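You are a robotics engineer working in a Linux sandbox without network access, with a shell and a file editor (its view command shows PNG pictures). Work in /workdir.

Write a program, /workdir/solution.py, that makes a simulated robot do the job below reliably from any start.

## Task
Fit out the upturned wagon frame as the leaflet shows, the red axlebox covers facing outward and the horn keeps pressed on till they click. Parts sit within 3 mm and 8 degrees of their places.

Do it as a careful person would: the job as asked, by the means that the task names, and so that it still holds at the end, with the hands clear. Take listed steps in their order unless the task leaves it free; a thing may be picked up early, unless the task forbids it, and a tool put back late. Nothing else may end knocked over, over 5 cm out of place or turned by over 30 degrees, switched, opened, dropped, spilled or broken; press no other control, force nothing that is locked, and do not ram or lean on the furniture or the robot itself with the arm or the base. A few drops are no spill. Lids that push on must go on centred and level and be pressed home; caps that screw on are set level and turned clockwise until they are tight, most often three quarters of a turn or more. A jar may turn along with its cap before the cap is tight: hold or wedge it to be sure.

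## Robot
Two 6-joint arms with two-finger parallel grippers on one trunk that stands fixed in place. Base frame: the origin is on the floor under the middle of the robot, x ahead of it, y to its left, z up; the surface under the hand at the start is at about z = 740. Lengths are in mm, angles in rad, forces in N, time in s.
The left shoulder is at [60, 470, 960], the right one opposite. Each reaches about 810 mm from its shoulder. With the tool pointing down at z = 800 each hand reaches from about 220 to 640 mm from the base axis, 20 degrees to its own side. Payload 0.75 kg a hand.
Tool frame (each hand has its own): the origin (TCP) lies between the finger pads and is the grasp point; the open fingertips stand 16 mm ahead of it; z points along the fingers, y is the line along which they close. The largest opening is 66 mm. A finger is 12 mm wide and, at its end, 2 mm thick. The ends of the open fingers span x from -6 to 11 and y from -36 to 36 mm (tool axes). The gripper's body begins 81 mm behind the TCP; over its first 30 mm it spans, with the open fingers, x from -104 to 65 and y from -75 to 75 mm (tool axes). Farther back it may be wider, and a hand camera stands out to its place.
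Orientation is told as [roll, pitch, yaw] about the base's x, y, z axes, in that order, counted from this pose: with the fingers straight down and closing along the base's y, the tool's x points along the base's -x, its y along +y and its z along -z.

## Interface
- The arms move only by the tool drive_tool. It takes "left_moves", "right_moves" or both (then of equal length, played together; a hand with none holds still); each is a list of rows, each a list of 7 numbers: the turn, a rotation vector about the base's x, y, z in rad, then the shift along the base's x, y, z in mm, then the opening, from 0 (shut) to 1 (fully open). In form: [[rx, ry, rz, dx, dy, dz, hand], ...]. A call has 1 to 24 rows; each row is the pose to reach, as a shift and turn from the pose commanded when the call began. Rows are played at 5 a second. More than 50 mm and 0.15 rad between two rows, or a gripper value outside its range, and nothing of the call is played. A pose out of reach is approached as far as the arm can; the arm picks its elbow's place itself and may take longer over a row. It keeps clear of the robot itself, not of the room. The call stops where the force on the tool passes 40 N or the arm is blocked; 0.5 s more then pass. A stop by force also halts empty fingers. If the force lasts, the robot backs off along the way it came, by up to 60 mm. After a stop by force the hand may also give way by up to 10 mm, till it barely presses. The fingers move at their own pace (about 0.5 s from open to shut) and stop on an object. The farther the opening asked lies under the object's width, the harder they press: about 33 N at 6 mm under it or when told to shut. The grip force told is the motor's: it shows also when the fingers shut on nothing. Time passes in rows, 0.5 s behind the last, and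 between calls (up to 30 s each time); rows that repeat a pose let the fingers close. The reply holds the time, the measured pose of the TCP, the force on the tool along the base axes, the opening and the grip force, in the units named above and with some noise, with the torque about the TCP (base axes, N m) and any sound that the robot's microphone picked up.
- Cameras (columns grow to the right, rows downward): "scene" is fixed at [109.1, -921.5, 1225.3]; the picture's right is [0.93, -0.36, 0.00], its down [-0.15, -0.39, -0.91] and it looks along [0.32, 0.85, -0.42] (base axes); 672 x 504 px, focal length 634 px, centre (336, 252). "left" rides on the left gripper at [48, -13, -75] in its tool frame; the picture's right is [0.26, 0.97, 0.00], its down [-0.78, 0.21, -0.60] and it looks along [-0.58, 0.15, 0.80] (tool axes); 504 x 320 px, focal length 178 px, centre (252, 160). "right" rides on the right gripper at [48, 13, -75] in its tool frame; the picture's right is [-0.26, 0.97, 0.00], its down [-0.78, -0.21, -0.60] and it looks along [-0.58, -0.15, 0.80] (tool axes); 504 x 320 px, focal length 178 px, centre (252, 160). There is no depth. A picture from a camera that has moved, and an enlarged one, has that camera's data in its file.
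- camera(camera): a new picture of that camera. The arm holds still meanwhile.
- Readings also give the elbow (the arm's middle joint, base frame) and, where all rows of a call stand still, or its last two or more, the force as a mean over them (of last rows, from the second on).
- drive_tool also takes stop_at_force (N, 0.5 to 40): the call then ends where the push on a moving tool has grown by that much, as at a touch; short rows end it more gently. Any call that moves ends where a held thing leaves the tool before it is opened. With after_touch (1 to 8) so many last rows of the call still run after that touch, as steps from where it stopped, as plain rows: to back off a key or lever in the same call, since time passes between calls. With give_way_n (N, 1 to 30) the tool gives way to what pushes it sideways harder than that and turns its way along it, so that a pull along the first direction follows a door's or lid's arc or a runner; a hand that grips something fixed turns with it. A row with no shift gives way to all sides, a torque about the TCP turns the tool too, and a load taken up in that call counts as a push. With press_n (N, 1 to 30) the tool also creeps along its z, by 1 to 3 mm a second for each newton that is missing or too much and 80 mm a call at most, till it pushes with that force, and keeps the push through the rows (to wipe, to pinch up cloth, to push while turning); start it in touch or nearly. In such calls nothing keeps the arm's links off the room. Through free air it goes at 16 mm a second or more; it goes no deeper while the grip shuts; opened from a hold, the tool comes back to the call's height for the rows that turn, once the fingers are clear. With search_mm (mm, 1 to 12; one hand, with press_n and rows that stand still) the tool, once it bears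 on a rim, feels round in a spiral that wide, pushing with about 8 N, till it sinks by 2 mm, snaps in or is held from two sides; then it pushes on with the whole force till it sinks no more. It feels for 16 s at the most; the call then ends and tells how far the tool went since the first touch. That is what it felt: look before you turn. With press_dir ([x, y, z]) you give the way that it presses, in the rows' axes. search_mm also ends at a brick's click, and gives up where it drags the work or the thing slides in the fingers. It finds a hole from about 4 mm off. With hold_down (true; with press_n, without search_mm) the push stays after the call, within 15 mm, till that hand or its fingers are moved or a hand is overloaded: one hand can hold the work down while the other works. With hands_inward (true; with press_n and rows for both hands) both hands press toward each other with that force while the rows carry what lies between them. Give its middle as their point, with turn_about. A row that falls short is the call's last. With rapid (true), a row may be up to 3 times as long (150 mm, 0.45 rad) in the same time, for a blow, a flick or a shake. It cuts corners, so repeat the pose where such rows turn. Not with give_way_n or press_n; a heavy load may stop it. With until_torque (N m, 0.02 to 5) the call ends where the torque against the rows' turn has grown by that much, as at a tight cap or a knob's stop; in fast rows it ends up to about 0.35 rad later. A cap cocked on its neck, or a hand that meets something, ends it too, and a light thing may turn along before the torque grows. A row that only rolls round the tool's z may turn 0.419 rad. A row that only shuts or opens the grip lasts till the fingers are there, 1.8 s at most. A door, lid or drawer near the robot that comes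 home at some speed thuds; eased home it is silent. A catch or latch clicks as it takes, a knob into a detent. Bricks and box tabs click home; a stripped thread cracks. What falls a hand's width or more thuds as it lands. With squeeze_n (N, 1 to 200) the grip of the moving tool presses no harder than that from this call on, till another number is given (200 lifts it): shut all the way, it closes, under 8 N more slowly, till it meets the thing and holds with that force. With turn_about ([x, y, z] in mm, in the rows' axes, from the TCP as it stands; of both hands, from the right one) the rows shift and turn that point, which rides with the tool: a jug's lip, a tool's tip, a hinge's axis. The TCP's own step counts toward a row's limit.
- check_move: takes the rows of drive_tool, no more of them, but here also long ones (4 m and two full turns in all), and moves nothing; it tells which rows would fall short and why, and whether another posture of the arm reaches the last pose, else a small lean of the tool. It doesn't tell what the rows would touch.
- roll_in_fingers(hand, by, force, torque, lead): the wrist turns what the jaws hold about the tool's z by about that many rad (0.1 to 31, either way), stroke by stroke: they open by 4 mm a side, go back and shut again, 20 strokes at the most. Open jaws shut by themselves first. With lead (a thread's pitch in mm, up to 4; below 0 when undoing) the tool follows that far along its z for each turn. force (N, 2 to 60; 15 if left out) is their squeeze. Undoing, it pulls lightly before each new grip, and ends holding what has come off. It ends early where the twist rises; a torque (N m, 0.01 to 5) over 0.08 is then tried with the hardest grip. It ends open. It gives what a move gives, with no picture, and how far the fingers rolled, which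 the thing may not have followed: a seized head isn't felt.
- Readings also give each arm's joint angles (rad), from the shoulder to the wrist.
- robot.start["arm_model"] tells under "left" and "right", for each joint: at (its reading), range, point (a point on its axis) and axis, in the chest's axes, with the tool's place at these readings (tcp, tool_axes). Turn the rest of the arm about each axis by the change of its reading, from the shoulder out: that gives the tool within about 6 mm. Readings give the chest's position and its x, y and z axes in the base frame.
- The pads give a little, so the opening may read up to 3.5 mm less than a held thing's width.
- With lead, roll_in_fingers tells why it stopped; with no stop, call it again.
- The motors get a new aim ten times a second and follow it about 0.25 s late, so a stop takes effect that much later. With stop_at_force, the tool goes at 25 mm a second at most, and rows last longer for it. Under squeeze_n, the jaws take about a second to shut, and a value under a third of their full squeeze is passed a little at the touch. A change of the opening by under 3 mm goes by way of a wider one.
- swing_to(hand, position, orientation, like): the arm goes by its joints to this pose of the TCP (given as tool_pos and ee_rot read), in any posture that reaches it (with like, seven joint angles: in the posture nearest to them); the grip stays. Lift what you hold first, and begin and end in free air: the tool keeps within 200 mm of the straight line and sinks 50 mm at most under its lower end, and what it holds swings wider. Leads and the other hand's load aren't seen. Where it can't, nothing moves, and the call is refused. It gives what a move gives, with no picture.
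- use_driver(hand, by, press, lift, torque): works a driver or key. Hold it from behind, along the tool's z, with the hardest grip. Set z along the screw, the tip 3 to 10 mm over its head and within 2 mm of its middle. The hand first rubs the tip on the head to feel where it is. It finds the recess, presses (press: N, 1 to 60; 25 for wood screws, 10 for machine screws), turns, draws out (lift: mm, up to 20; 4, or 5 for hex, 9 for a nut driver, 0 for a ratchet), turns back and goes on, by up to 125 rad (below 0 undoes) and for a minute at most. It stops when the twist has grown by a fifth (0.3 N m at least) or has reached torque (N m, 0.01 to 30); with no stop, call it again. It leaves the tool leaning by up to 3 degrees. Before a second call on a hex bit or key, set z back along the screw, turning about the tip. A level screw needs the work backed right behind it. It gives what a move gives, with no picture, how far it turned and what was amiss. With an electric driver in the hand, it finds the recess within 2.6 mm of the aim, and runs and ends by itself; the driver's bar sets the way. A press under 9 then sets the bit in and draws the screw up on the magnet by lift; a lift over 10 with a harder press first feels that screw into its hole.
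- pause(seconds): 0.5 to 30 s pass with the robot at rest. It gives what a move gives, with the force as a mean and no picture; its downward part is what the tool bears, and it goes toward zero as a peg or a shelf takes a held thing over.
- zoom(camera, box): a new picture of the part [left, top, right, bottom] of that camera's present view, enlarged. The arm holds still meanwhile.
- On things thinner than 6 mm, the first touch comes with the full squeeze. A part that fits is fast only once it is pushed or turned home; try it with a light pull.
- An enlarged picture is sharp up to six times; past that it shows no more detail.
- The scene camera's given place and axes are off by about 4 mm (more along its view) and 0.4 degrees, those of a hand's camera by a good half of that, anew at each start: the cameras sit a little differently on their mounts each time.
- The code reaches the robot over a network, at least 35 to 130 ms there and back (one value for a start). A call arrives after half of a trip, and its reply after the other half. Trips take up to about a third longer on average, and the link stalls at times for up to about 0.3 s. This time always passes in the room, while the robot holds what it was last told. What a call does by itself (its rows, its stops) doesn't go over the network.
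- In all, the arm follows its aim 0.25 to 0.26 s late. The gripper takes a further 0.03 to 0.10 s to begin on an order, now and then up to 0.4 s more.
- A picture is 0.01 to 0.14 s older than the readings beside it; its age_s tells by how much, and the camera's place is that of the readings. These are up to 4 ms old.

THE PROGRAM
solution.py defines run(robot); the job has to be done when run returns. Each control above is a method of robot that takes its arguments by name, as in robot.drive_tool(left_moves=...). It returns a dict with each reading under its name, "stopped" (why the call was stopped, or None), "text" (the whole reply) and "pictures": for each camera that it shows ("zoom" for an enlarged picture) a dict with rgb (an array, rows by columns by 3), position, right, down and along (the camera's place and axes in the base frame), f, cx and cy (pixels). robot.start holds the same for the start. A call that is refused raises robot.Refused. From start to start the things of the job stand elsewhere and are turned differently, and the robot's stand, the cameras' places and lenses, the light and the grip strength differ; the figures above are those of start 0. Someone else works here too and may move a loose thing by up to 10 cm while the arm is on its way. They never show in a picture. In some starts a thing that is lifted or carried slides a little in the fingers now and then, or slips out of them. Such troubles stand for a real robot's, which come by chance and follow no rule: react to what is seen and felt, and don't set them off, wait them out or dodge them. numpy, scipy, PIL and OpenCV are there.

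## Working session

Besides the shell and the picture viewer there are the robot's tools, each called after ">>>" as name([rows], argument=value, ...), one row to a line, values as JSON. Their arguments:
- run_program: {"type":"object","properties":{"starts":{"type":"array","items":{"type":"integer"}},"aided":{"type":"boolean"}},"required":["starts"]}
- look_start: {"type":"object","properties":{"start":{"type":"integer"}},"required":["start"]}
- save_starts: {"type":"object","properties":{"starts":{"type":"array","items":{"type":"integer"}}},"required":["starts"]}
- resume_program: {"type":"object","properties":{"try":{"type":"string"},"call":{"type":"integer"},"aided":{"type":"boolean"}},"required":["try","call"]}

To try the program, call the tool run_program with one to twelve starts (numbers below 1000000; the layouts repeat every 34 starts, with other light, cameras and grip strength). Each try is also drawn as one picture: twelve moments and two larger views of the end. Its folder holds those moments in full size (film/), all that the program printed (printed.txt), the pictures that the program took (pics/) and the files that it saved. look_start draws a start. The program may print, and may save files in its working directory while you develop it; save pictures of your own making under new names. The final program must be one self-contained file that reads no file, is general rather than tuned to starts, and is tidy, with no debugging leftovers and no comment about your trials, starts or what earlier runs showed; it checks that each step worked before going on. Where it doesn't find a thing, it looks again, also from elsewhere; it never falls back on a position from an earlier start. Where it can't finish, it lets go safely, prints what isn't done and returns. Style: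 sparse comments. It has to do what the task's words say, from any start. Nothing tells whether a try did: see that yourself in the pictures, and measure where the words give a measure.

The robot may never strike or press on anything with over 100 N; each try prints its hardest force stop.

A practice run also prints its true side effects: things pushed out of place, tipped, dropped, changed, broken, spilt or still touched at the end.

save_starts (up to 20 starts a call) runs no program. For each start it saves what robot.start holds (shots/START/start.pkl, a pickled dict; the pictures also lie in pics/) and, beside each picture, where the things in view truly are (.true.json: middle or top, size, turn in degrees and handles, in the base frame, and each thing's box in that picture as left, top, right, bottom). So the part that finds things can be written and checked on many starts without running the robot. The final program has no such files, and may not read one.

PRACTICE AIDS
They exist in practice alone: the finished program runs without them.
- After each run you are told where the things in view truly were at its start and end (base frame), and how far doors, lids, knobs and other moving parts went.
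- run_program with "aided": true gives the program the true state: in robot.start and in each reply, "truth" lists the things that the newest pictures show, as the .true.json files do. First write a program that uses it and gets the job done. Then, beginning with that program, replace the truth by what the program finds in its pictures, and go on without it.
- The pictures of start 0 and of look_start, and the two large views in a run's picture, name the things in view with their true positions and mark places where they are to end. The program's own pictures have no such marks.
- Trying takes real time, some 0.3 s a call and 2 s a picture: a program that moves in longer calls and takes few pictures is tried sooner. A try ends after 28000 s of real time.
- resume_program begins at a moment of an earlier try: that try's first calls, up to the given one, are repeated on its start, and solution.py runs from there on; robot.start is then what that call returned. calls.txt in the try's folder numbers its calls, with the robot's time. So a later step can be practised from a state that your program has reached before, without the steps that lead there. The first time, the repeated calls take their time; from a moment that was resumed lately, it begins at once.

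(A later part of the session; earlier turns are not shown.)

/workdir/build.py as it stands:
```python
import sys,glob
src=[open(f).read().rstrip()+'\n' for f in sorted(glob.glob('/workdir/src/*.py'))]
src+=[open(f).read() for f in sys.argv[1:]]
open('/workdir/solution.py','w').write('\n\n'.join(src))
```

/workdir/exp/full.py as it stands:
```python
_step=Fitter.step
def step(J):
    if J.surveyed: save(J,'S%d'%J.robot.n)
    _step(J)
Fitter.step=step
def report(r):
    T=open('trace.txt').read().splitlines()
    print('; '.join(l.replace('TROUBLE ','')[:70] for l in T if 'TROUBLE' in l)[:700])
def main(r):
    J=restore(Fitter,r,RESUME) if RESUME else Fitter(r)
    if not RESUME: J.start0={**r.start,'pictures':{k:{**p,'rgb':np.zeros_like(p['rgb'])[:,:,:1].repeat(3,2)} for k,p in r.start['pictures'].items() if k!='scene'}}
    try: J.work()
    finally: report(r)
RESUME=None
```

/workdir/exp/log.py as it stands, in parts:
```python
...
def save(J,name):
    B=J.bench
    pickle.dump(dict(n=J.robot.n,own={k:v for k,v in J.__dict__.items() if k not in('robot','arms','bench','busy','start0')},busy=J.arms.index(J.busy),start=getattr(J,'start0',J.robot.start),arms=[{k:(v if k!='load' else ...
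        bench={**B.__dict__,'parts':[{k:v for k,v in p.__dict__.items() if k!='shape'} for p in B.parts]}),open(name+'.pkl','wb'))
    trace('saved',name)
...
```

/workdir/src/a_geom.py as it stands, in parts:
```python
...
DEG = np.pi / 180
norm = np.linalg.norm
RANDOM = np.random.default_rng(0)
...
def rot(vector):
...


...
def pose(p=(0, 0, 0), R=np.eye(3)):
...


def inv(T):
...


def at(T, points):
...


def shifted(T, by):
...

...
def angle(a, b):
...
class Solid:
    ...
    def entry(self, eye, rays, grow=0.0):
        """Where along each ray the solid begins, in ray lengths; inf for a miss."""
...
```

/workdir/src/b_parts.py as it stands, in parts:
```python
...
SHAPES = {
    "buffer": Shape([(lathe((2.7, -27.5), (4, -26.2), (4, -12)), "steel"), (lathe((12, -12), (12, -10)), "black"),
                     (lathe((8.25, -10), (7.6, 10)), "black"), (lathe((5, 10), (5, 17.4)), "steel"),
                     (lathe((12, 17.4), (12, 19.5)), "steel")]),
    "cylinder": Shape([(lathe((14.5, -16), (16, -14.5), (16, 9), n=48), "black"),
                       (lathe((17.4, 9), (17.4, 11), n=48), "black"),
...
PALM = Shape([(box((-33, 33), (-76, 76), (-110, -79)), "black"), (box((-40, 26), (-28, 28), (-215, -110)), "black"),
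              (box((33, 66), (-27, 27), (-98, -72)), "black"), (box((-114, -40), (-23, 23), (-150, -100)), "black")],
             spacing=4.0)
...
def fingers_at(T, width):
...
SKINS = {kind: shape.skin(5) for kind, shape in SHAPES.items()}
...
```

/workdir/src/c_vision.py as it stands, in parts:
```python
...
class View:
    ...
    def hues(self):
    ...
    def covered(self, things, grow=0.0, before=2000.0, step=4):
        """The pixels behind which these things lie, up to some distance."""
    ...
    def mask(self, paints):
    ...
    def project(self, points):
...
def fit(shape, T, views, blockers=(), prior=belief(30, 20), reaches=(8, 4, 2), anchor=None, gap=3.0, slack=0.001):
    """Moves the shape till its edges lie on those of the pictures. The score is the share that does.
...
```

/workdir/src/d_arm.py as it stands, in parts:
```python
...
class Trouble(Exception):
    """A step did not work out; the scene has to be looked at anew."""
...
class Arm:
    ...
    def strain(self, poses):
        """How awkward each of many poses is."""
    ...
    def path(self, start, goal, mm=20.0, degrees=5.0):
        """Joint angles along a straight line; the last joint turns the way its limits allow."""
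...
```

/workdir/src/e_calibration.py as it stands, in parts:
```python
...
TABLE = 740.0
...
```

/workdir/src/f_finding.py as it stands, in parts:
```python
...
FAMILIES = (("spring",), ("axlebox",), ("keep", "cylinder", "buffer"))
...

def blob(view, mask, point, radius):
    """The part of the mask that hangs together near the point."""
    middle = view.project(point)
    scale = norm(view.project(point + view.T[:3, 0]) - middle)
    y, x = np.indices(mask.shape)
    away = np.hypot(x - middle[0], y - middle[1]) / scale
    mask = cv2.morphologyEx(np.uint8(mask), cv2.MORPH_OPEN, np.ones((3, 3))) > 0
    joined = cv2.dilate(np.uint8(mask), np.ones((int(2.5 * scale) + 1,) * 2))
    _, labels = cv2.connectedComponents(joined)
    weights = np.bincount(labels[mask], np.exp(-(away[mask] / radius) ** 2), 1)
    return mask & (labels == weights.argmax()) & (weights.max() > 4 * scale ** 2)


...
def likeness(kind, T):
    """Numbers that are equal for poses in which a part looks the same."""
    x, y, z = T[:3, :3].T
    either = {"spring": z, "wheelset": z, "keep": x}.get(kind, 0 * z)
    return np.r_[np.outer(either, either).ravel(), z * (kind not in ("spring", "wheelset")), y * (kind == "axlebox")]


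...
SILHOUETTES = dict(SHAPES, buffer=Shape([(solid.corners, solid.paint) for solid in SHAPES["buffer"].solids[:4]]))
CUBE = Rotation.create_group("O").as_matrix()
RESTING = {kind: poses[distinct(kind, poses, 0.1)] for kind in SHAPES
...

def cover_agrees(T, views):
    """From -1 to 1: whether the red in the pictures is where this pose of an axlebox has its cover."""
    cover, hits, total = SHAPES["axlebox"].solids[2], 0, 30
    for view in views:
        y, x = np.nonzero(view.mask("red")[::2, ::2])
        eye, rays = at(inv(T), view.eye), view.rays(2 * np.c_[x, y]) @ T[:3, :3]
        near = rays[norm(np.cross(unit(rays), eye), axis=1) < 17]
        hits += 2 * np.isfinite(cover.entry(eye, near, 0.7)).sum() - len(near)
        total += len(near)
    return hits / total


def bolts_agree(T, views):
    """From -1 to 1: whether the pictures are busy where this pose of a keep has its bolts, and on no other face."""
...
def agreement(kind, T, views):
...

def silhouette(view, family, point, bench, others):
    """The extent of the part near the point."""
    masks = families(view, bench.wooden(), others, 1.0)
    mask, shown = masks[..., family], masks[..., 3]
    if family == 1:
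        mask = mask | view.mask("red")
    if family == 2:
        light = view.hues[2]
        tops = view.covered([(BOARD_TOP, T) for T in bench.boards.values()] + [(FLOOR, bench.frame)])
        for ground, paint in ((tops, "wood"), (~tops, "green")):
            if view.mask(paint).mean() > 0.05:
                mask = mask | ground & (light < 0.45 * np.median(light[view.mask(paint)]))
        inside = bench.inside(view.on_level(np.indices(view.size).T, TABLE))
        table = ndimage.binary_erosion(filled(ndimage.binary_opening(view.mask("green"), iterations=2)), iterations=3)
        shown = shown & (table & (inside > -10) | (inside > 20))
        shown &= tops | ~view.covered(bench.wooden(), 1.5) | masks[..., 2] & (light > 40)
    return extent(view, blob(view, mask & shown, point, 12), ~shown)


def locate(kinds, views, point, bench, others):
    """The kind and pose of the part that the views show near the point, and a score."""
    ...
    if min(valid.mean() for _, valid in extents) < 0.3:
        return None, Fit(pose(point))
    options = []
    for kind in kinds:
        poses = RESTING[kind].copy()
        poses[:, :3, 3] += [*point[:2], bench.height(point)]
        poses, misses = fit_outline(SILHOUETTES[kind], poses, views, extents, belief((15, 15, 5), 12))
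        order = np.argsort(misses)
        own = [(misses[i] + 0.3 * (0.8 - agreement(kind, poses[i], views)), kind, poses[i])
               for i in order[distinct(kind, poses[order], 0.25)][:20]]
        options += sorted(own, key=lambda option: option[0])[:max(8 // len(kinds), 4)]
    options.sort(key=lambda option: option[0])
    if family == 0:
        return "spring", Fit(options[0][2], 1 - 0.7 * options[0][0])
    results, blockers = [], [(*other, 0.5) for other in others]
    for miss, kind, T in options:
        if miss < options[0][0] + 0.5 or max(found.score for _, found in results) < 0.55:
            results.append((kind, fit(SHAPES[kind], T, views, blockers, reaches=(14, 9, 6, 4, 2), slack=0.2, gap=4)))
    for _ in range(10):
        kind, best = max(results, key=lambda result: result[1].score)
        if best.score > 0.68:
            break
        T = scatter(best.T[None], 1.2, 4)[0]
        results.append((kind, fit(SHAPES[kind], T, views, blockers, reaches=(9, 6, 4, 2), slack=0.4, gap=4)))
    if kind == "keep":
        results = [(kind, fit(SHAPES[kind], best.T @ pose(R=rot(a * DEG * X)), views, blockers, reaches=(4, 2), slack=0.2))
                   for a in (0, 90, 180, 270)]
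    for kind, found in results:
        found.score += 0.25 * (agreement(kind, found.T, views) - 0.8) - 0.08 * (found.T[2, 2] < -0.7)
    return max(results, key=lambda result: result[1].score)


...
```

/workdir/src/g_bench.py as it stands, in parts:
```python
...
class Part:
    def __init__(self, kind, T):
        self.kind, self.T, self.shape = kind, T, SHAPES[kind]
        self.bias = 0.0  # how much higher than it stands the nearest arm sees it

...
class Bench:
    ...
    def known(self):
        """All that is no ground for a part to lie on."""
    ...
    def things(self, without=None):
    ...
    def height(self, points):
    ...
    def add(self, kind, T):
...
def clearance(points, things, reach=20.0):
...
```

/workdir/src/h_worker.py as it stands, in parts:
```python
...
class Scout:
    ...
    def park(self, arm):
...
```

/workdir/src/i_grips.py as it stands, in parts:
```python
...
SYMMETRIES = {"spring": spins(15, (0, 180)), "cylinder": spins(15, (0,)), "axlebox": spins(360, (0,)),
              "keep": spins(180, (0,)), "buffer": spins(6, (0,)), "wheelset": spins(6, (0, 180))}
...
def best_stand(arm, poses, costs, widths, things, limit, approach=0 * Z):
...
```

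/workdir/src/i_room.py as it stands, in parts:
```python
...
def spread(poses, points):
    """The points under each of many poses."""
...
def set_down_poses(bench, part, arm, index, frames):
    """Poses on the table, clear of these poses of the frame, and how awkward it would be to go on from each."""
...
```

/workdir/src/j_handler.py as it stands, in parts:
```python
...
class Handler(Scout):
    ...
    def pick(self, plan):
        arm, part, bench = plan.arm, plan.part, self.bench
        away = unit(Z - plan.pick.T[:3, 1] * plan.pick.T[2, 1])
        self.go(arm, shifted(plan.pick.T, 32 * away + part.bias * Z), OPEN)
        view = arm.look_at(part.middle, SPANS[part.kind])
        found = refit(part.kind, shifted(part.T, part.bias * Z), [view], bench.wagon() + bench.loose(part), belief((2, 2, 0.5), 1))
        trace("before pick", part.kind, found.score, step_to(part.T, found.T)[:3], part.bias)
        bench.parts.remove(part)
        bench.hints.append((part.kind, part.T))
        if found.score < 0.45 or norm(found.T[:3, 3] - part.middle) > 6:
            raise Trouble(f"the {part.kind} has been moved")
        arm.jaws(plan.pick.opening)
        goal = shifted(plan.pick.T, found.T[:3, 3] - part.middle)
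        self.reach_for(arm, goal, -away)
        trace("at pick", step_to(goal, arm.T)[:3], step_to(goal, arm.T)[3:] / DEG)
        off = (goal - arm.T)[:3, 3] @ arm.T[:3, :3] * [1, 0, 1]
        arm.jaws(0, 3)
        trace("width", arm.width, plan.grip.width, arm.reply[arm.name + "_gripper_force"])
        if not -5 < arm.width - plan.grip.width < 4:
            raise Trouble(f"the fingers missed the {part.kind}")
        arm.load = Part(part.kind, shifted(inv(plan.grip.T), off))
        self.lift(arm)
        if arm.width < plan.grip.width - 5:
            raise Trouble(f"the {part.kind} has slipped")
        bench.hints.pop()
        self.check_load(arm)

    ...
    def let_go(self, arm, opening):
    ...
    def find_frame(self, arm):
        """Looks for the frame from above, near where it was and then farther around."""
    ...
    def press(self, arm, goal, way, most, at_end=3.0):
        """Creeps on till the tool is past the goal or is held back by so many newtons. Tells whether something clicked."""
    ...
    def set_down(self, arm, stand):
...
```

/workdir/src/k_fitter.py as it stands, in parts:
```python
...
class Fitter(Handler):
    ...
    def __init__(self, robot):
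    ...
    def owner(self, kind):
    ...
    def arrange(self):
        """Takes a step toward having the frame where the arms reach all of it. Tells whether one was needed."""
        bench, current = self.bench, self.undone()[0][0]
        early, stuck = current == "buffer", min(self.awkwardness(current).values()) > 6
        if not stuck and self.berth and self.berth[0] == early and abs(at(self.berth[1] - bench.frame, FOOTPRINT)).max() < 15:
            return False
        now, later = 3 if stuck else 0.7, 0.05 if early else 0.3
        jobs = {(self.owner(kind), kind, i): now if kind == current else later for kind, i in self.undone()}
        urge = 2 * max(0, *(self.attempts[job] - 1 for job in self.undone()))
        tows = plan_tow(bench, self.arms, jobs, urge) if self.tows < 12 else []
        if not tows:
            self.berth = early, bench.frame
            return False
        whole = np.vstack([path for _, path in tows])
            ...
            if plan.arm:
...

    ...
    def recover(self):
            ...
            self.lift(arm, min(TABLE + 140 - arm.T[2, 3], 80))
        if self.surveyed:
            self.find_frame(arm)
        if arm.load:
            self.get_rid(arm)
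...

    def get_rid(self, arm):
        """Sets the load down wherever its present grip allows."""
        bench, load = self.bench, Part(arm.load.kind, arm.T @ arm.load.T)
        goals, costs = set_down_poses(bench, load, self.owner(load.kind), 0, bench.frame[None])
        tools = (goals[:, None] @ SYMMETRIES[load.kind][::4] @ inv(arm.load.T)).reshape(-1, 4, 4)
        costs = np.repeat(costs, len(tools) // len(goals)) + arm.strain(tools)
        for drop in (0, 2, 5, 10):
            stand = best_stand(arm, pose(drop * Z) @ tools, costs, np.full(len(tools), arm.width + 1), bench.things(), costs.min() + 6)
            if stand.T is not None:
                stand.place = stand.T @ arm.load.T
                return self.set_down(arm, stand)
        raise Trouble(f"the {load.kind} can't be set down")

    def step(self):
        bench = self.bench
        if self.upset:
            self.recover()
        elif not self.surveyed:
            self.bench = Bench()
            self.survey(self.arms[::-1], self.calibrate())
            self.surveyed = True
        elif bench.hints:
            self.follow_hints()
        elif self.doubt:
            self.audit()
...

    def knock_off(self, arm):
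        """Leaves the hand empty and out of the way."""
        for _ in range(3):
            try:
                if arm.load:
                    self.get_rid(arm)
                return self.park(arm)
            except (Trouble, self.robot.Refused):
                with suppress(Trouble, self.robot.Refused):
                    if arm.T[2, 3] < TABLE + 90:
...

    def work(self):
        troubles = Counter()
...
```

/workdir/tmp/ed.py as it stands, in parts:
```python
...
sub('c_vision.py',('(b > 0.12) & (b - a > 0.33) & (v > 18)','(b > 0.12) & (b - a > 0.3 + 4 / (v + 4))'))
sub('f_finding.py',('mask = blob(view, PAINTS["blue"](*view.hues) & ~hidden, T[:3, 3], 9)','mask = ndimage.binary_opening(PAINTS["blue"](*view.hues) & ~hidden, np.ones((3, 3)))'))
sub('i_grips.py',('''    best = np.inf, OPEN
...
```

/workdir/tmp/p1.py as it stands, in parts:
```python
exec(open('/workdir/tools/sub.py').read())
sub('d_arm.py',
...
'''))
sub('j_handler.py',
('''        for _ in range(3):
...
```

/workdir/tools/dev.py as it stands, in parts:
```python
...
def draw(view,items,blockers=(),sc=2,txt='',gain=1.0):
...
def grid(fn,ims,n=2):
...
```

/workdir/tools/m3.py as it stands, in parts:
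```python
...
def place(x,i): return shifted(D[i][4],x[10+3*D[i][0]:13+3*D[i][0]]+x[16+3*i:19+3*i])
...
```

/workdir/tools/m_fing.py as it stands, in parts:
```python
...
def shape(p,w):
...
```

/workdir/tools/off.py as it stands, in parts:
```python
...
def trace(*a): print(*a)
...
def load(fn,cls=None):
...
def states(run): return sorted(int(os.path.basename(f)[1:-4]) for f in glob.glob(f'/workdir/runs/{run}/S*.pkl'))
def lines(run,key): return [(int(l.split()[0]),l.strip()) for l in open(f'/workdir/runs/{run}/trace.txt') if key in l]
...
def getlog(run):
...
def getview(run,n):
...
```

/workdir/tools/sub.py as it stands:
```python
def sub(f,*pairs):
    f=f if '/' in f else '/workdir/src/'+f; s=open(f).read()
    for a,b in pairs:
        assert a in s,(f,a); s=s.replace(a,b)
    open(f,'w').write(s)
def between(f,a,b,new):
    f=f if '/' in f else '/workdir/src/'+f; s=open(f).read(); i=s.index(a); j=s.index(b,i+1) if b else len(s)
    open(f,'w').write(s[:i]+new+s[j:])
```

View /workdir/tmp/a.png

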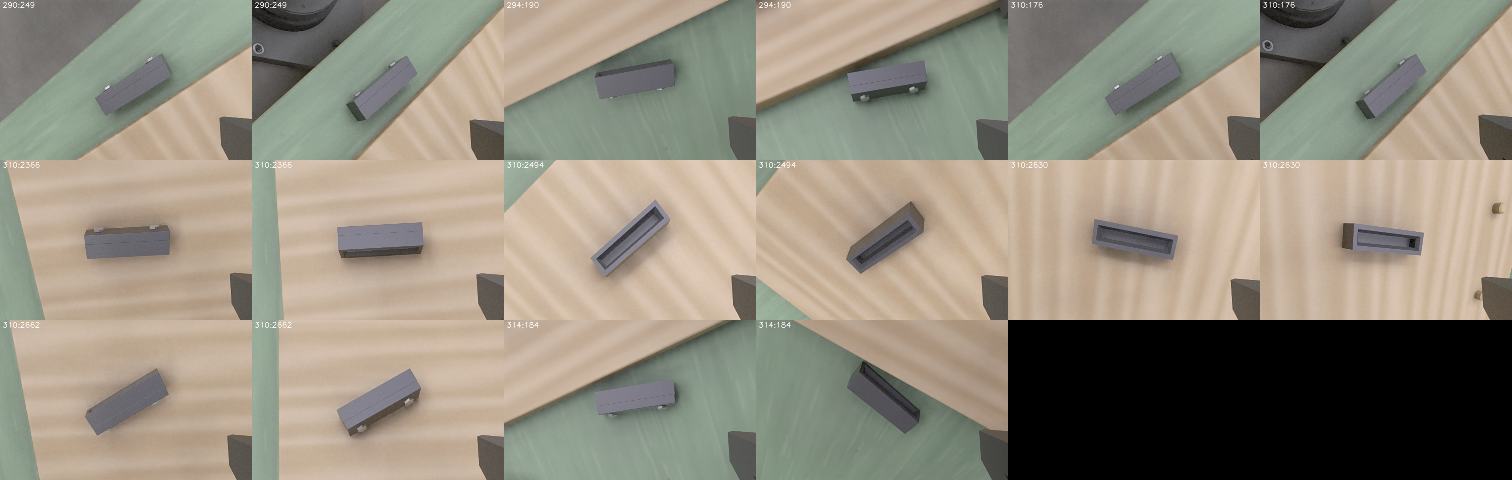

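```bash
cd /workdir; cat > tmp/k2.py <<'EOF'
exec(open('/workdir/tools/off.py').read())
D=pickle.load(open('/workdir/tmp/keeps.pkl','rb'))
def bright(T,views):
    body=SHAPES['keep'].solids[0]; hits,total=0,15
    for view in views:
        y,x=np.nonzero(view.mask('grey white black'))
        eye,rays=at(inv(T),view.eye),view.rays(np.c_[x,y])@T[:3,:3]
        light=view.hues[2][y,x]
        on=np.isfinite(body.entry(eye,rays,-0.5))
        if on.sum()<50: continue
        near=rays[np.isfinite(body.entry(eye,rays,2.5))&(light>1.15*np.quantile(light[on],0.75))]
        h=np.isfinite(np.min([b.entry(eye,near,0.5) for b in SHAPES['keep'].solids[1:]],0)).sum()
        hits+=2*h-len(near); total+=len(near)
    return hits/total,total-15
ims=[]
for run,n,ns,T in D:
    views=[getview(run,m) for m in ns]
    R=[fit(SHAPES['keep'],T@pose(R=rot(a*DEG*X)),views,(),reaches=(4,2),slack=0.2) for a in(0,90,180,270)]
    print(run[1:3]+run[9:],n,' | '.join('%3.0f %.2f b%4.1f c%4.1f'%(angle(f.T[:3,2],Z)/DEG,f.score,bolts_agree(f.T,views),bright(f.T,views)[0]) for f in R),bright(T,views)[1])
    if run[:3]=='031' and T[2,2]>.8: ims+=[draw(v,[],sc=1,txt=run[1:3]+run[9:]+':%d'%n,gain=1.3)[80:240,150:350] for v in views]
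grid('a.png',ims,8)
EOF
OMP_NUM_THREADS=1 python tmp/k2.py
```

```text
290 225   1 0.79 b 0.6 c 0.4 |  91 0.70 b 0.1 c-1.0 | 178 0.46 b-0.4 c-0.8 |  91 0.58 b-0.8 c-0.3 1366
290 249  90 0.82 b 0.3 c 0.5 |   1 0.64 b-0.6 c-1.0 |  91 0.75 b 0.2 c-1.0 | 180 0.59 b 0.0 c-1.0 450
290 257  21 0.79 b 0.8 c 0.4 |  75 0.68 b-0.2 c-0.9 | 159 0.59 b-0.8 c-0.8 | 105 0.68 b-0.9 c-0.5 1597
290 261   0 0.83 b 0.8 c 0.3 |  90 0.72 b-0.6 c-0.6 | 179 0.64 b-0.8 c-0.8 |  91 0.74 b-0.6 c-0.9 1729
2915 163   0 0.83 b 0.8 c 0.7 |  91 0.79 b-1.0 c-1.0 | 179 0.63 b-0.8 c-0.6 |  90 0.80 b-1.0 c-1.0 1360
2915 179   0 0.82 b 0.8 c 0.7 |  91 0.79 b-1.0 c-1.0 | 180 0.64 b-0.7 c-0.4 |  90 0.77 b-1.0 c-1.0 1301
2915 187   1 0.82 b 0.4 c 0.5 |  90 0.70 b-0.4 c-1.0 | 179 0.58 b-0.3 c-0.7 |  90 0.67 b-0.4 c-0.6 1469
2915 191   3 0.80 b 0.3 c 0.1 |  89 0.63 b 0.3 c-0.5 | 179 0.56 b-0.1 c-0.6 |  87 0.72 b-0.1 c-0.9 1860
294 160   1 0.82 b 0.8 c 0.4 |  90 0.72 b-0.4 c-1.0 | 179 0.62 b-0.8 c-0.6 |  90 0.70 b-0.1 c-0.6 1599
294 186   1 0.74 b 0.4 c 0.4 |  86 0.66 b 0.3 c-1.0 | 179 0.54 b-0.2 c-0.9 |  91 0.62 b-0.6 c-0.9 1619
294 190  91 0.77 b 0.6 c 0.1 | 180 0.59 b 0.0 c-0.9 |  90 0.70 b 0.7 c-0.9 |   0 0.65 b-0.7 c-1.0 302
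294 194   1 0.79 b 0.6 c 0.5 |  88 0.78 b-0.7 c-1.0 | 179 0.62 b-0.5 c-0.7 |  91 0.69 b-0.5 c-0.7 1365
299 153   1 0.77 b 0.8 c 0.5 |  91 0.72 b-1.0 c-1.0 | 179 0.61 b-0.8 c-0.8 |  87 0.69 b-1.0 c-0.4 1466
299 157  23 0.81 b 0.5 c 0.5 |  71 0.74 b-0.4 c-1.0 | 157 0.63 b-0.2 c-0.9 | 109 0.63 b-0.4 c-0.8 1427
299 169   1 0.83 b 0.8 c 0.5 |  89 0.74 b-1.0 c-0.4 | 179 0.64 b-0.8 c-0.8 |  91 0.76 b-1.0 c-1.0 1524
299 189   1 0.80 b 0.6 c 0.6 |  91 0.71 b-1.0 c-0.9 | 179 0.62 b-0.7 c-0.9 |  90 0.76 b-0.7 c-1.0 1315
310 152   0 0.80 b 0.8 c 0.5 |  91 0.70 b-0.3 c-1.0 | 180 0.59 b-0.8 c-0.6 |  93 0.57 b 0.0 c-0.4 1394
310 176  90 0.83 b 0.3 c 0.6 |   1 0.65 b-0.6 c-1.0 |  91 0.75 b 0.1 c-1.0 | 179 0.59 b 0.0 c-1.0 437
310 184  21 0.81 b 0.8 c 0.5 |  75 0.69 b-0.2 c-0.9 | 159 0.60 b-0.8 c-0.7 | 105 0.70 b-0.8 c-0.6 1594
310 188   0 0.84 b 0.8 c 0.3 |  90 0.72 b-0.4 c-0.6 | 179 0.64 b-0.8 c-0.7 |  91 0.74 b-0.8 c-0.9 1694
310 472   1 0.80 b 0.8 c 0.8 |  90 0.72 b-0.3 c-1.0 | 180 0.62 b-0.8 c-0.7 |  90 0.70 b-1.0 c-1.0 1422
310 2366  91 0.74 b 0.5 c-0.9 | 179 0.61 b 0.0 c-1.0 |  90 0.87 b 0.4 c-0.1 |   1 0.66 b-0.6 c-1.0 413
310 2494  10 0.66 b 0.6 c-1.0 | 101 0.64 b-0.1 c-1.0 | 178 0.80 b-0.5 c-1.0 |  80 0.64 b-1.0 c-0.6 404
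310 2630 179 0.96 b-0.2 c-1.0 |  90 0.76 b-0.7 c-0.5 |   1 0.73 b 0.2 c-1.0 |  90 0.83 b-0.4 c-1.0 861
310 2662  91 0.77 b 0.6 c-0.3 | 179 0.59 b 0.0 c-1.0 |  90 0.68 b 0.6 c-0.7 |   1 0.65 b-0.6 c-1.0 470
3110 164   0 0.81 b 0.8 c 0.5 |  90 0.72 b-0.8 c-0.8 | 180 0.62 b-0.8 c-0.7 |  91 0.72 b-0.0 c-0.9 1560
3110 176   1 0.78 b 0.8 c 0.0 |  89 0.68 b-0.1 c-0.7 | 179 0.60 b-0.8 c-0.9 |  91 0.71 b-0.5 c-0.9 2194
3110 184   1 0.71 b 0.8 c 0.6 |  91 0.67 b-0.9 c-1.0 | 179 0.54 b-0.8 c-0.7 |  83 0.67 b-1.0 c-0.9 1366
3110 188   0 0.80 b 0.8 c 0.6 |  91 0.77 b-0.6 c-1.0 | 180 0.60 b-0.8 c-0.6 |  90 0.75 b-0.7 c-0.9 1455
3115 162   0 0.80 b 0.8 c 0.7 |  91 0.69 b-1.0 c-0.9 | 180 0.60 b-0.8 c-0.6 |  90 0.73 b-1.0 c-1.0 1382
3115 180   0 0.80 b 0.8 c 0.6 |  91 0.78 b-0.4 c-1.0 | 180 0.59 b-0.8 c-0.7 |  90 0.75 b-1.0 c-0.9 1426
3115 188   1 0.82 b 0.8 c 0.5 |  93 0.69 b-0.1 c-0.6 | 179 0.63 b-0.8 c-0.6 |  92 0.76 b-1.0 c-0.9 1553
3115 192   2 0.78 b 0.8 c 0.7 |  88 0.84 b-0.1 c-1.0 | 178 0.62 b-0.7 c-0.6 |  92 0.76 b-1.0 c-0.9 1381
314 156   1 0.83 b 0.8 c 0.5 |  90 0.72 b-0.0 c-1.0 | 179 0.62 b-0.8 c-0.7 |  90 0.70 b-0.6 c-0.7 1550
314 180   1 0.77 b 0.8 c 0.5 |  90 0.70 b-0.2 c-0.9 | 179 0.58 b-0.8 c-0.7 |  90 0.70 b-0.6 c-1.0 1609
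314 184  92 0.83 b 0.6 c-0.7 | 179 0.55 b 0.0 c-1.0 |  88 0.74 b 0.2 c-1.0 |   1 0.59 b-0.7 c-1.0 343
314 188   0 0.84 b 0.8 c 0.5 |  89 0.72 b-0.8 c-0.7 | 179 0.64 b-0.8 c-0.7 |  91 0.73 b-0.8 c-1.0 1437
314 2627   0 0.79 b 0.8 c 0.4 |  90 0.69 b-1.0 c-1.0 | 180 0.61 b-0.8 c-0.7 |  90 0.70 b-0.7 c-0.9 1956
319 152   2 0.76 b 0.8 c 0.5 |  87 0.68 b-1.0 c-0.4 | 178 0.59 b-0.8 c-0.8 |  91 0.70 b-1.0 c-1.0 1471
319 156  23 0.81 b 0.8 c 0.6 |  71 0.73 b-0.6 c-1.0 | 157 0.62 b-0.8 c-1.0 | 109 0.62 b-0.8 c-0.8 1408
319 168   1 0.81 b 0.8 c 0.4 |  91 0.72 b-1.0 c-1.0 | 179 0.62 b-0.8 c-0.7 |  88 0.73 b-1.0 c-0.4 1569
319 188   2 0.76 b 0.8 c 0.5 |  88 0.80 b-1.0 c-1.0 | 178 0.58 b-0.8 c-0.7 |  92 0.70 b-1.0 c-0.9 1504
```

View /workdir/tmp/a.png

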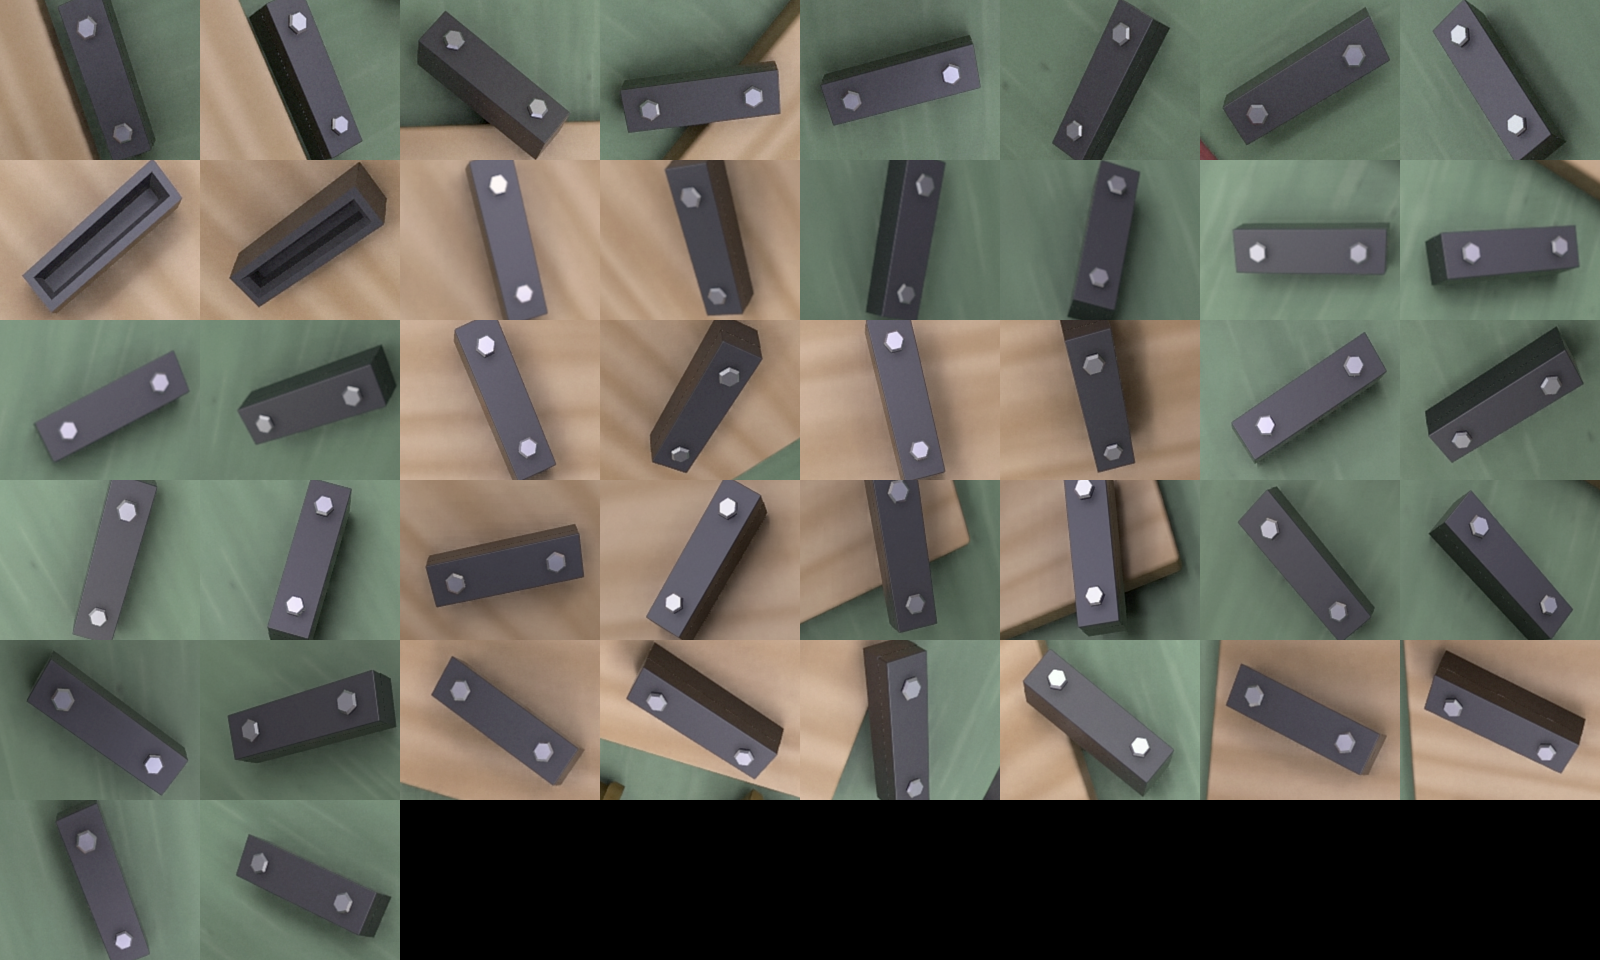

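```bash
cd /workdir; cat > tmp/p2.py <<'EOF'
exec(open('/workdir/tools/sub.py').read())
between('f_finding.py','def cover_agrees','def silhouette','''def share_on(solids, T, views, masks):
    """From -1 to 1: whether the masks' pixels lie on these solids of a part."""
    hits, total = 0, 15
    for view, mask in zip(views, masks):
        eye, rays = at(inv(T), view.eye), view.rays(2 * np.argwhere(mask[::2, ::2].T)) @ T[:3, :3]
        hits += 2 * np.isfinite([solid.entry(eye, rays, 0.6) for solid in solids]).any(0).sum() - len(rays)
        total += len(rays)
    return hits / total


def cover_bonus(kind, T, views):
    """Nothing if the red near an axlebox is where this pose has its cover, else less."""
    if kind != "axlebox":
        return 0
    masks = [view.mask("red") & (away_from(view, T[:3, 3])[0] < 17) for view in views]
    return 0.27 * (share_on(SHAPES[kind].solids[2:3], T, views, masks) - 0.8)


def right_way_up(T, views, blockers):
    """A keep, rolled so that its bolts are where the pictures have bright spots on it."""
    keep, masks = SHAPES["keep"], []
    for view in views:
        body, near = (view.covered([(keep, T)], grow, step=2) for grow in (-0.5, 2.5))
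        light = view.hues[2]
        masks.append(near & view.mask("black grey white") & (light > 1.15 * np.quantile(np.r_[light[body], 255], 0.75)))
    rolls = [fit(keep, T @ pose(R=rot(a * DEG * X)), views, blockers, reaches=(4, 2), slack=0.2) for a in (0, 90, 180, 270)]
    return max(rolls, key=lambda found: found.score + 0.15 * share_on(keep.solids[1:], found.T, views, masks))


''')
between('f_finding.py','def blob','    mask = cv2.morph','''def away_from(view, point):
    """Each pixel's distance from a point in mm, and the pixels to a mm there."""
    middle = view.project(point)
    scale = norm(view.project(point + view.T[:3, 0]) - middle)
    y, x = np.ogrid[:view.size[1], :view.size[0]]
    return np.hypot(x - middle[0], y - middle[1]) / scale, scale


def blob(view, mask, point, radius):
    """The part of the mask that hangs together near the point."""
    away, scale = away_from(view, point)
''')
sub('f_finding.py',
('z * (kind not in ("spring", "wheelset"))','z * (not either.any())'),
('CUBE = Rotation.create_group("O").as_matrix()','CUBE = sorted(Rotation.create_group("O").as_matrix(), key=lambda R: -R[2, 2])'),
('misses[i] + 0.3 * (0.8 - agreement(kind, poses[i], views))','misses[i] - cover_bonus(kind, poses[i], views)'),
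('''        results = [(kind, fit(SHAPES[kind], best.T @ pose(R=rot(a * DEG * X)), views, blockers, reaches=(4, 2), slack=0.2))
                   for a in (0, 90, 180, 270)]
''','''        return kind, right_way_up(best.T, views, blockers)
'''),
('0.25 * (agreement(kind, found.T, views) - 0.8)','cover_bonus(kind, found.T, views)'),
('Numbers that are equal for poses in which a part looks the same.','Numbers that are equal for poses in which a part looks much the same.'),
)
EOF
python tmp/p2.py
cat > tmp/k3.py <<'EOF'
exec(open('/workdir/tools/off.py').read())
kind=sys.argv[1]; out=[]
for run in sorted(os.path.basename(p) for p in glob.glob('/workdir/runs/031*')):
    if not os.path.exists(f'/workdir/runs/{run}/trace.txt'): continue
    for n,l in lines(run,'inspect '+kind):
        L=getlog(run); ns=[m for m in sorted(L) if m<=n and L[m]['name']=='zoom'][-2:]
        views=[getview(run,m) for m in ns]
        p=np.array(l.split('[')[1].split(']')[0].split(),float)
        S=[s for s in states(run) if s>=n]
        if not S: continue
        B=load(f'{run}/S{S[0]}').bench
        P=[q for q in B.parts if q.kind==kind and norm(q.middle-p)<6]
        if not P: continue
        B.parts.remove(P[0]); t=time.time()
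        k,f=locate([F for F in FAMILIES if kind in F][0],views,p+RANDOM.normal(size=3)*[3,3,0],B,B.known())
        out.append('%s:%d %s %.2f(%s) d%.1f a%.0f/%.0f %.1fs'%(run[9:],n,k[:3],f.score,l.split()[4],norm(f.T[:3,3]-p),angle(f.T[:3,2],P[0].T[:3,2])/DEG,angle(f.T[:3,1],P[0].T[:3,1])/DEG,time.time()-t))
print(' | '.join(out))
EOF
OMP_NUM_THREADS=1 python tmp/k3.py keep & OMP_NUM_THREADS=1 python tmp/k3.py axlebox; wait
```

```text
0:152 kee 0.80(0.80) d0.1 a0/180 0.4s | 0:176 kee 0.82(0.71) d0.0 a0/180 0.5s | 0:184 kee 0.81(0.81) d0.0 a0/0 0.3s | 0:188 kee 0.84(0.84) d0.1 a0/180 0.3s | 0:472 kee 0.81(0.80) d0.0 a0/180 0.3s | 0:2366 kee 0.87(0.81) d0.1 a180/0 0.6s | 0:2494 kee 0.93(0.61) d0.5 a170/10 0.4s | 0:2630 kee 0.96(0.64) d0.2 a0/0 0.3s | 0:2662 kee 0.77(0.76) d0.1 a0/180 0.6s | 10:164 kee 0.80(0.81) d0.1 a0/180 0.3s | 10:176 kee 0.79(0.78) d0.2 a0/180 0.3s | 10:184 kee 0.72(0.71) d0.1 a0/180 0.3s | 10:188 kee 0.79(0.80) d0.1 a0/180 0.3s | 15:162 kee 0.80(0.80) d0.0 a0/0 0.3s | 15:180 kee 0.80(0.80) d0.0 a0/0 0.3s | 15:188 kee 0.81(0.82) d0.1 a0/180 0.3s | 15:192 kee 0.79(0.78) d0.1 a0/180 0.3s | 4:156 kee 0.84(0.83) d0.1 a0/180 0.3s | 4:180 kee 0.78(0.77) d0.1 a0/0 0.4s | 4:184 kee 0.82(0.71) d0.2 a0/180 0.7s | 4:188 kee 0.84(0.84) d0.0 a0/0 0.4s | 4:2627 kee 0.79(0.80) d0.0 a0/0 0.4s | 9:152 kee 0.77(0.76) d0.0 a0/0 0.4s | 9:156 kee 0.81(0.81) d0.0 a0/0 0.4s | 9:168 kee 0.82(0.81) d0.1 a0/180 0.4s | 9:188 kee 0.76(0.76) d0.1 a0/0 0.3s
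0:144 axl 0.87(0.86) d0.1 a0/0 0.4s | 0:148 axl 0.94(0.92) d0.0 a0/0 0.2s | 0:164 axl 0.95(0.93) d0.0 a0/0 0.4s | 0:172 axl 0.90(0.89) d0.0 a0/0 0.2s | 0:407 axl 0.90(0.89) d0.0 a0/0 0.2s | 0:441 axl 0.91(0.89) d0.1 a0/0 0.2s | 10:140 axl 0.85(0.84) d0.1 a0/0 0.2s | 10:152 axl 0.89(0.88) d0.1 a0/0 0.4s | 10:156 axl 0.84(0.81) d0.1 a0/0 0.4s | 10:168 axl 0.85(0.85) d0.1 a0/0 0.3s | 10:219 axl 0.89(0.88) d0.0 a0/0 0.3s | 10:534 axl 0.91(0.89) d0.1 a0/0 0.3s | 15:140 axl 0.89(0.87) d0.1 a0/0 0.3s | 15:144 axl 0.94(0.93) d0.1 a0/0 0.2s | 15:148 axl 0.95(0.93) d0.1 a0/0 0.2s | 15:174 axl 0.34(0.35) d1.7 a80/1 0.9s | 15:176 axl 0.89(0.88) d0.1 a0/0 0.4s | 15:230 axl 0.93(0.92) d0.1 a0/0 0.4s | 15:264 axl 0.90(0.89) d0.0 a0/0 0.3s | 15:300 axl 0.96(0.94) d0.1 a0/0 0.3s | 15:572 axl 0.91(0.90) d0.1 a0/0 0.3s | 4:148 axl 0.94(0.93) d0.0 a0/0 0.3s | 4:160 axl 0.87(0.86) d0.1 a0/0 0.3s | 4:164 axl 0.91(0.90) d0.0 a0/0 0.3s | 4:176 axl 0.94(0.92) d0.1 a0/0 0.3s | 4:622 axl 0.90(0.88) d0.1 a0/0 0.3s | 9:140 axl 0.92(0.90) d0.0 a0/0 0.4s | 9:144 axl 0.94(0.93) d0.0 a0/0 0.4s | 9:160 axl 0.87(0.83) d0.1 a0/0 0.4s | 9:184 axl 0.89(0.88) d0.0 a0/0 0.4s | 9:1456 axl 0.92(0.91) d0.0 a0/0 0.3s | 9:1645 axl 0.85(0.84) d0.1 a0/0 0.5s
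```

```bash
cd /workdir; cat > tmp/p3.py <<'EOF'
exec(open('/workdir/tools/sub.py').read())
sub('g_bench.py',('''    def __init__(self, kind, T):
        self.kind, self.T, self.shape = kind, T, SHAPES[kind]
''','''    def __init__(self, kind, T, origin=None):
        self.kind, self.T, self.shape, self.origin = kind, T, SHAPES[kind], origin
'''))
sub('j_handler.py',('Part(part.kind, shifted(inv(plan.grip.T), off))','Part(part.kind, shifted(inv(plan.grip.T), off), plan.pick.T @ inv(plan.grip.T))'))
sub('k_fitter.py',('''        if self.surveyed:
            self.find_frame(arm)
''','''        if arm.load and arm.load.kind == "wheelset":  # it blocks the view
            self.get_rid(arm)
        if self.surveyed:
            self.find_frame(arm)
'''))
between('k_fitter.py','    def get_rid','    def step','''    def get_rid(self, arm):
        """Sets the load down wherever its present grip allows."""
        bench, load = self.bench, arm.load
        goals, costs = set_down_poses(bench, Part(load.kind, arm.T @ load.T), self.owner(load.kind), 0, bench.frame[None])
        if clearance(at(load.origin, SKINS[load.kind]), bench.known()) > 10:
            goals = np.vstack([goals, load.origin[None]])
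            costs = np.r_[costs, costs.min() + (-5 if load.kind == "wheelset" else 8)]
        tools = (goals[:, None] @ SYMMETRIES[load.kind][::3] @ inv(load.T)).reshape(-1, 4, 4)
        hand = np.vstack([PALM.hull, *(at(T, shape.hull) for shape, T in fingers_at(np.eye(4), arm.width + 9))])
        drops = np.maximum(bench.height(tools[:, :3, 3]) + 1.5 - spread(tools, hand)[..., 2].min(1), 0)
        tools[:, 2, 3] += drops
        costs = np.repeat(costs, len(tools) // len(goals)) + arm.strain(tools) + 2 * drops
        stand = best_stand(arm, tools, costs, np.full(len(tools), arm.width + 1), bench.things(), costs.min() + 15)
        if stand.T is None:
            raise Trouble(f"the {load.kind} can't be set down")
        stand.place = stand.T @ load.T
        self.set_down(arm, stand)

    def lower(self, arm):
        """Sets the load down on whatever is below it."""
        self.press(arm, shifted(arm.T, (TABLE - arm.T[2, 3]) * Z), -Z, 4, 4)
        self.let_go(arm, arm.width + 10)

''')
between('k_fitter.py','    def knock_off','    def work','''    def knock_off(self, arm):
        """Leaves the hand empty and out of the way."""
        for put_down in (self.get_rid, self.get_rid, self.lower):
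            with suppress(Trouble, self.robot.Refused):
                if arm.load:
                    put_down(arm)
                return self.park(arm)

''')
sub('/workdir/exp/log.py',("(v.kind,v.T))","(v.kind,v.T,v.origin))"))
EOF
python tmp/p3.py
cat > tmp/g1.py <<'EOF'
exec(open('/workdir/tools/off.py').read())
for run in('031_start15','031_start9','031_start0','031_start10'):
  seen=set()
  for s in states(run):
    J=load(f'{run}/S{s}'); A=J.busy
    if not A.load or A.load.kind in seen: continue
    seen.add(A.load.kind); A.load.origin=pose((480,330,781.3),rot(90*DEG*Y))
    J.set_down=lambda arm,st:print(run,s,A.load.kind,st.place[:3,3],'part z',st.place[:3,2],'tilt %.0f'%(angle(st.T[:3,2],-Z)/DEG),'cost %.1f'%st.cost,'%.1fs'%(time.time()-t))
    t=time.time(); J.get_rid(A)
EOF
OMP_NUM_THREADS=1 python tmp/g1.py; cat tools/b1.py
```

```text
031_start15 833 cylinder [ 520.  -520.   757.4] part z [0.26 0.97 0.  ] tilt 37 cost 14.8 0.7s
031_start9 837 spring [ 480.  -400.   759.3] part z [-0.  0.  1.] tilt 26 cost 4.4 7.3s
031_start9 1801 wheelset [480.  330.  781.3] part z [-1.  0. -0.] tilt 16 cost 9.7 0.3s
031_start0 817 spring [ 380.  -360.   758.8] part z [ 0. -0.  1.] tilt 17 cost 1.5 0.1s
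031_start0 2470 keep [ 420. -340.  756.] part z [0. 0. 1.] tilt 44 cost 3.1 0.5s
031_start10 760 spring [ 400.  -380.   758.8] part z [0. 0. 1.] tilt 9 cost 1.1 0.1s
exec(open('/workdir/tools/off.py').read())
ims=[]
class Sim(Fitter):
    def tow(s,end,path): s.bench.frame=path[-1]; s.Fs.append(path[-1])
    def pick(s,plan): s.bench.parts.remove(plan.part); s.kind=plan.part.kind; plan.arm.jaws=lambda *a:0
    def set_down(s,arm,st): s.bench.add(s.kind,st.place); s.M.append(st.place[:3,3])
    def insert(s,*a): pass
    def verify(s,kind,i,arm=None): s.bench.fitted.add((kind,i))
def trace(*a):
  if a[0]!='plan' or a[3]>3: print(' '.join('%.1f'%x if isinstance(x,float) else str(x.round().astype(int)[:2]) if isinstance(x,np.ndarray) else str(x) for x in a),end='; ')
for fn in sys.argv[1:]:
    J=load(fn,Sim); J.Fs=[]; J.surveyed=True; J.M=[]; B0=copy.copy(J.bench); B0.parts=list(B0.parts); t=time.time()
    try:
        for _ in range(60):
            if J.undone() and J.regrips<3: J.step()
    except Trouble as e: print('TROUBLE',e)
    print('\n==',fn,'%.0fs'%(time.time()-t),len(J.undone()))
    ims.append(plan_view(B0,J.Fs,J.M,fn))
grid('a.png',ims,2)
```

```bash
cd /workdir; export OMP_NUM_THREADS=1; f(){ ls runs/031_start$1/S*.pkl | sed 's/.*S//;s/.pkl//' | sort -n | head -1; }; (python tools/b1.py 031_start0/S$(f 0) 031_start4/S$(f 4) 031_start9/S$(f 9) > tmp/o1.txt 2>&1 &) ; python tools/b1.py 031_start10/S$(f 10) 031_start15/S$(f 15) 2>&1 | cut -c1-900; sleep 20; cut -c1-900 tmp/o1.txt; python build.py exp/log.py exp/full.py; python -m pyflakes solution.py 2>&1 | head
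```

```text
aside axlebox [334 -59] 1.4; tow 1 1 [435  35] -127.9; plan buffer 0 3.2 left [357 407] [ 1 36]; aside spring [ 303 -129] 0.9; aside axlebox [ 425 -191] 0.9; aside spring [ 344 -238] 1.0; tow 2 -1 [358  38] -101.3; tow 1 1 [388 -43] -87.7; plan spring 2 3.5 right [ 447 -400] [25 27]; plan axlebox 1 inf None None None; regrasp 13.0 [ 522 -196] [ 520 -335]; plan axlebox 1 4.1 right [ 520 -340] [54 36]; regrasp 2.7 [ 520 -340] [ 524 -349]; plan keep 2 4.4 right [ 430 -517] [36 36]; plan keep 1 7.6 right [ 720 -323] [36 36]; regrasp 7.1 [ 720 -323] [ 556 -347]; 
== 031_start10/S188 26s 0
aside axlebox [409 -25] 1.6; aside axlebox [359 -80] 1.6; aside axlebox [473 -83] 2.0; tow 2 1 [459  14] -146.6; tow 1 -1 [432  56] -128.1; aside cylinder [ 294 -187] 13.6; tow 1 -1 [421   1] -139.7; plan cylinder 0 3.1 right [ 520 -520] [54 36]; plan spring 3 5.0 right [ 337 -247] [36 36]; plan spring 2 3.3 right [ 592 -385] [27 27]; plan spring 0 9.3 right [ 647 -201] [26 27]; regrasp 3.1 [ 647 -201] [ 497 -330]; plan axlebox 3 3.4 right [ 464 -278] [36 36]; tow 3 1 [479  11] -126.4; tow 3 -1 [354  80] -78.4; tow 2 1 [443  72] -50.2; tow 1 -1 [454 -21] -25.6; plan keep 2 3.3 right [ 587 -226] [27 27]; 
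== 031_start15/S192 19s 0
python3.13: No module named pyflakes
```

```bash
cd /workdir; sleep 10; cut -c1-900 tmp/o1.txt
```

```text
aside spring [375 -78] 1.4; aside cylinder [ 460 -219] 1.5; tow 1 -1 [478  -5] 91.2; aside axlebox [295 -78] 2.1; aside axlebox [ 306 -150] 2.0; aside spring [320   0] 2.8; tow 3 1 [487   1] 87.8; tow 2 -1 [449 -27] 75.0; aside keep [ 326 -202] 1.3; tow 2 -1 [391 -34] 56.5; tow 1 1 [429   6] 53.5; tow 3 -1 [407   8] 46.6; tow 1 -1 [401  32] 38.4; tow 2 -1 [435 -32] 63.1; tow 1 1 [351 -38] 93.0; plan spring 3 7.8 right [ 600 -254] [37 54]; regrasp 6.2 [ 600 -254] [ 540 -310]; plan keep 1 3.3 right [ 350 -444] [18 27]; plan keep 2 inf None None None; regrasp 13.7 [ 266 -356] [ 340 -358]; plan keep 2 5.9 right [ 340 -360] [45 45]; regrasp 4.7 [ 340 -360] [ 345 -369]; 
== 031_start0/S188 34s 0
aside spring [ 395 -140] 1.9; aside cylinder [ 350 -200] 2.1; tow 2 -1 [404 -21] 53.9; tow 1 1 [463  18] 46.4; plan buffer 3 3.9 left [392 349] [ 1 36]; tow 2 -1 [503  24] 56.9; tow 1 1 [388 -46] 88.9; plan spring 1 3.1 right [ 557 -384] [26 27]; plan spring 2 inf None None None; regrasp 17.0 [ 310 -392] [ 403 -320]; plan spring 2 7.2 right [ 400 -320] [36 54]; regrasp 5.5 [ 400 -320] [ 405 -328]; plan keep 1 4.6 right [ 405 -478] [36 36]; plan keep 2 6.7 right [ 514 -456] [47 45]; regrasp 4.9 [ 514 -456] [ 515 -509]; 
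== 031_start4/S188 33s 0
tow 1 -1 [429 -51] 88.5; tow 3 1 [535 -47] 52.8; tow 1 -1 [497  13] 26.6; aside keep [ 364 -294] 1.4; tow 2 -1 [540 -45] 53.1; tow 1 1 [429 -77] 86.9; plan spring 1 3.6 right [ 379 -357] [25 27]; plan axlebox 1 6.9 right [ 667 -225] [36 36]; regrasp 2.4 [ 364 -493] [ 415 -580]; plan axlebox 3 6.2 right [ 667 -225] [36 36]; regrasp 4.2 [ 667 -225] [ 539 -381]; plan axlebox 2 inf None None None; regrasp 9.9 [ 736 -312] [ 558 -407]; plan wheelset 1 6.4 left [579 339] [ 8 54]; plan keep 1 4.5 right [ 440 -420] [36 36]; 
== 031_start9/S188 22s 0
```

```bash
cd /workdir; for s in 0 4 9 10 15; do grep -A1 "towed" runs/031_start$s/trace.txt | grep "find frame" | cut -d' ' -f5- | tr '\n' ';'; echo; done
```

```text
0.86 800 [-0.7 1.2 0.4] [0.1 0.1 -0.7];0.87 675 [3.4 -4.4 0.6] [0.0 0.1 -0.7];0.83 864 [-10.2 -7.0 0.2] [0.1 -0.0 -2.8];0.82 912 [-7.3 -11.3 0.0] [0.0 -0.0 -0.4];0.87 601 [1.0 -2.1 0.7] [0.0 0.1 -0.2];0.86 600 [1.9 -0.9 0.8] [0.0 0.1 -0.8];0.81 824 [7.4 -0.5 0.3] [-0.0 -0.0 4.6];0.87 771 [-7.5 -2.3 0.8] [0.1 0.1 3.0];0.85 787 [-0.0 -2.3 0.8] [0.1 0.1 -0.0];0.82 730 [-1.4 0.9 0.2] [0.0 -0.0 -0.2];
0.77 886 [0.6 1.4 0.4] [-0.1 0.2 -0.9];0.85 609 [11.5 -7.2 0.5] [0.0 0.1 -1.3];0.84 832 [4.3 5.1 0.5] [0.0 0.2 0.7];0.86 715 [-4.1 -0.2 0.4] [-0.0 0.1 1.9];0.82 776 [7.3 4.6 0.6] [-0.1 0.2 4.2];0.84 806 [0.2 -0.7 0.7] [-0.0 0.1 -0.0];0.83 811 [-0.5 -0.1 0.8] [0.0 0.0 -0.1];
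0.90 788 [-2.3 1.5 -0.1] [0.1 -0.1 -2.0];0.87 851 [-7.6 -13.3 0.0] [0.0 -0.2 -0.2];0.89 998 [2.0 1.3 0.1] [0.1 -0.1 -0.7];0.85 609 [7.1 -6.9 0.4] [0.0 0.0 -1.6];0.85 630 [-3.2 2.8 -0.0] [-0.0 0.0 1.4];0.88 801 [2.2 2.1 -0.4] [0.0 -0.2 5.0];
0.81 635 [5.7 -6.5 1.0] [0.1 0.2 -2.4];0.82 695 [-3.2 1.3 0.7] [-0.0 0.1 0.3];0.87 795 [6.7 -1.9 -0.4] [0.1 -0.0 5.6];0.81 796 [0.9 -2.8 0.8] [0.1 0.1 0.8];0.86 756 [-2.4 1.9 -0.1] [0.0 0.0 0.4];
0.87 809 [10.9 9.7 0.4] [-0.0 0.1 1.9];0.89 849 [0.5 -1.6 0.5] [0.0 0.1 0.4];0.88 790 [28.2 28.7 0.5] [-0.1 0.0 2.5];0.87 795 [25.0 16.4 0.9] [-0.1 0.0 2.5];
```

```bash
cd /workdir; sed -i 's/self.tows < 12/self.tows < 16/' src/k_fitter.py; python build.py exp/log.py exp/full.py; python -c "import solution"
```

```text
(no output)
```

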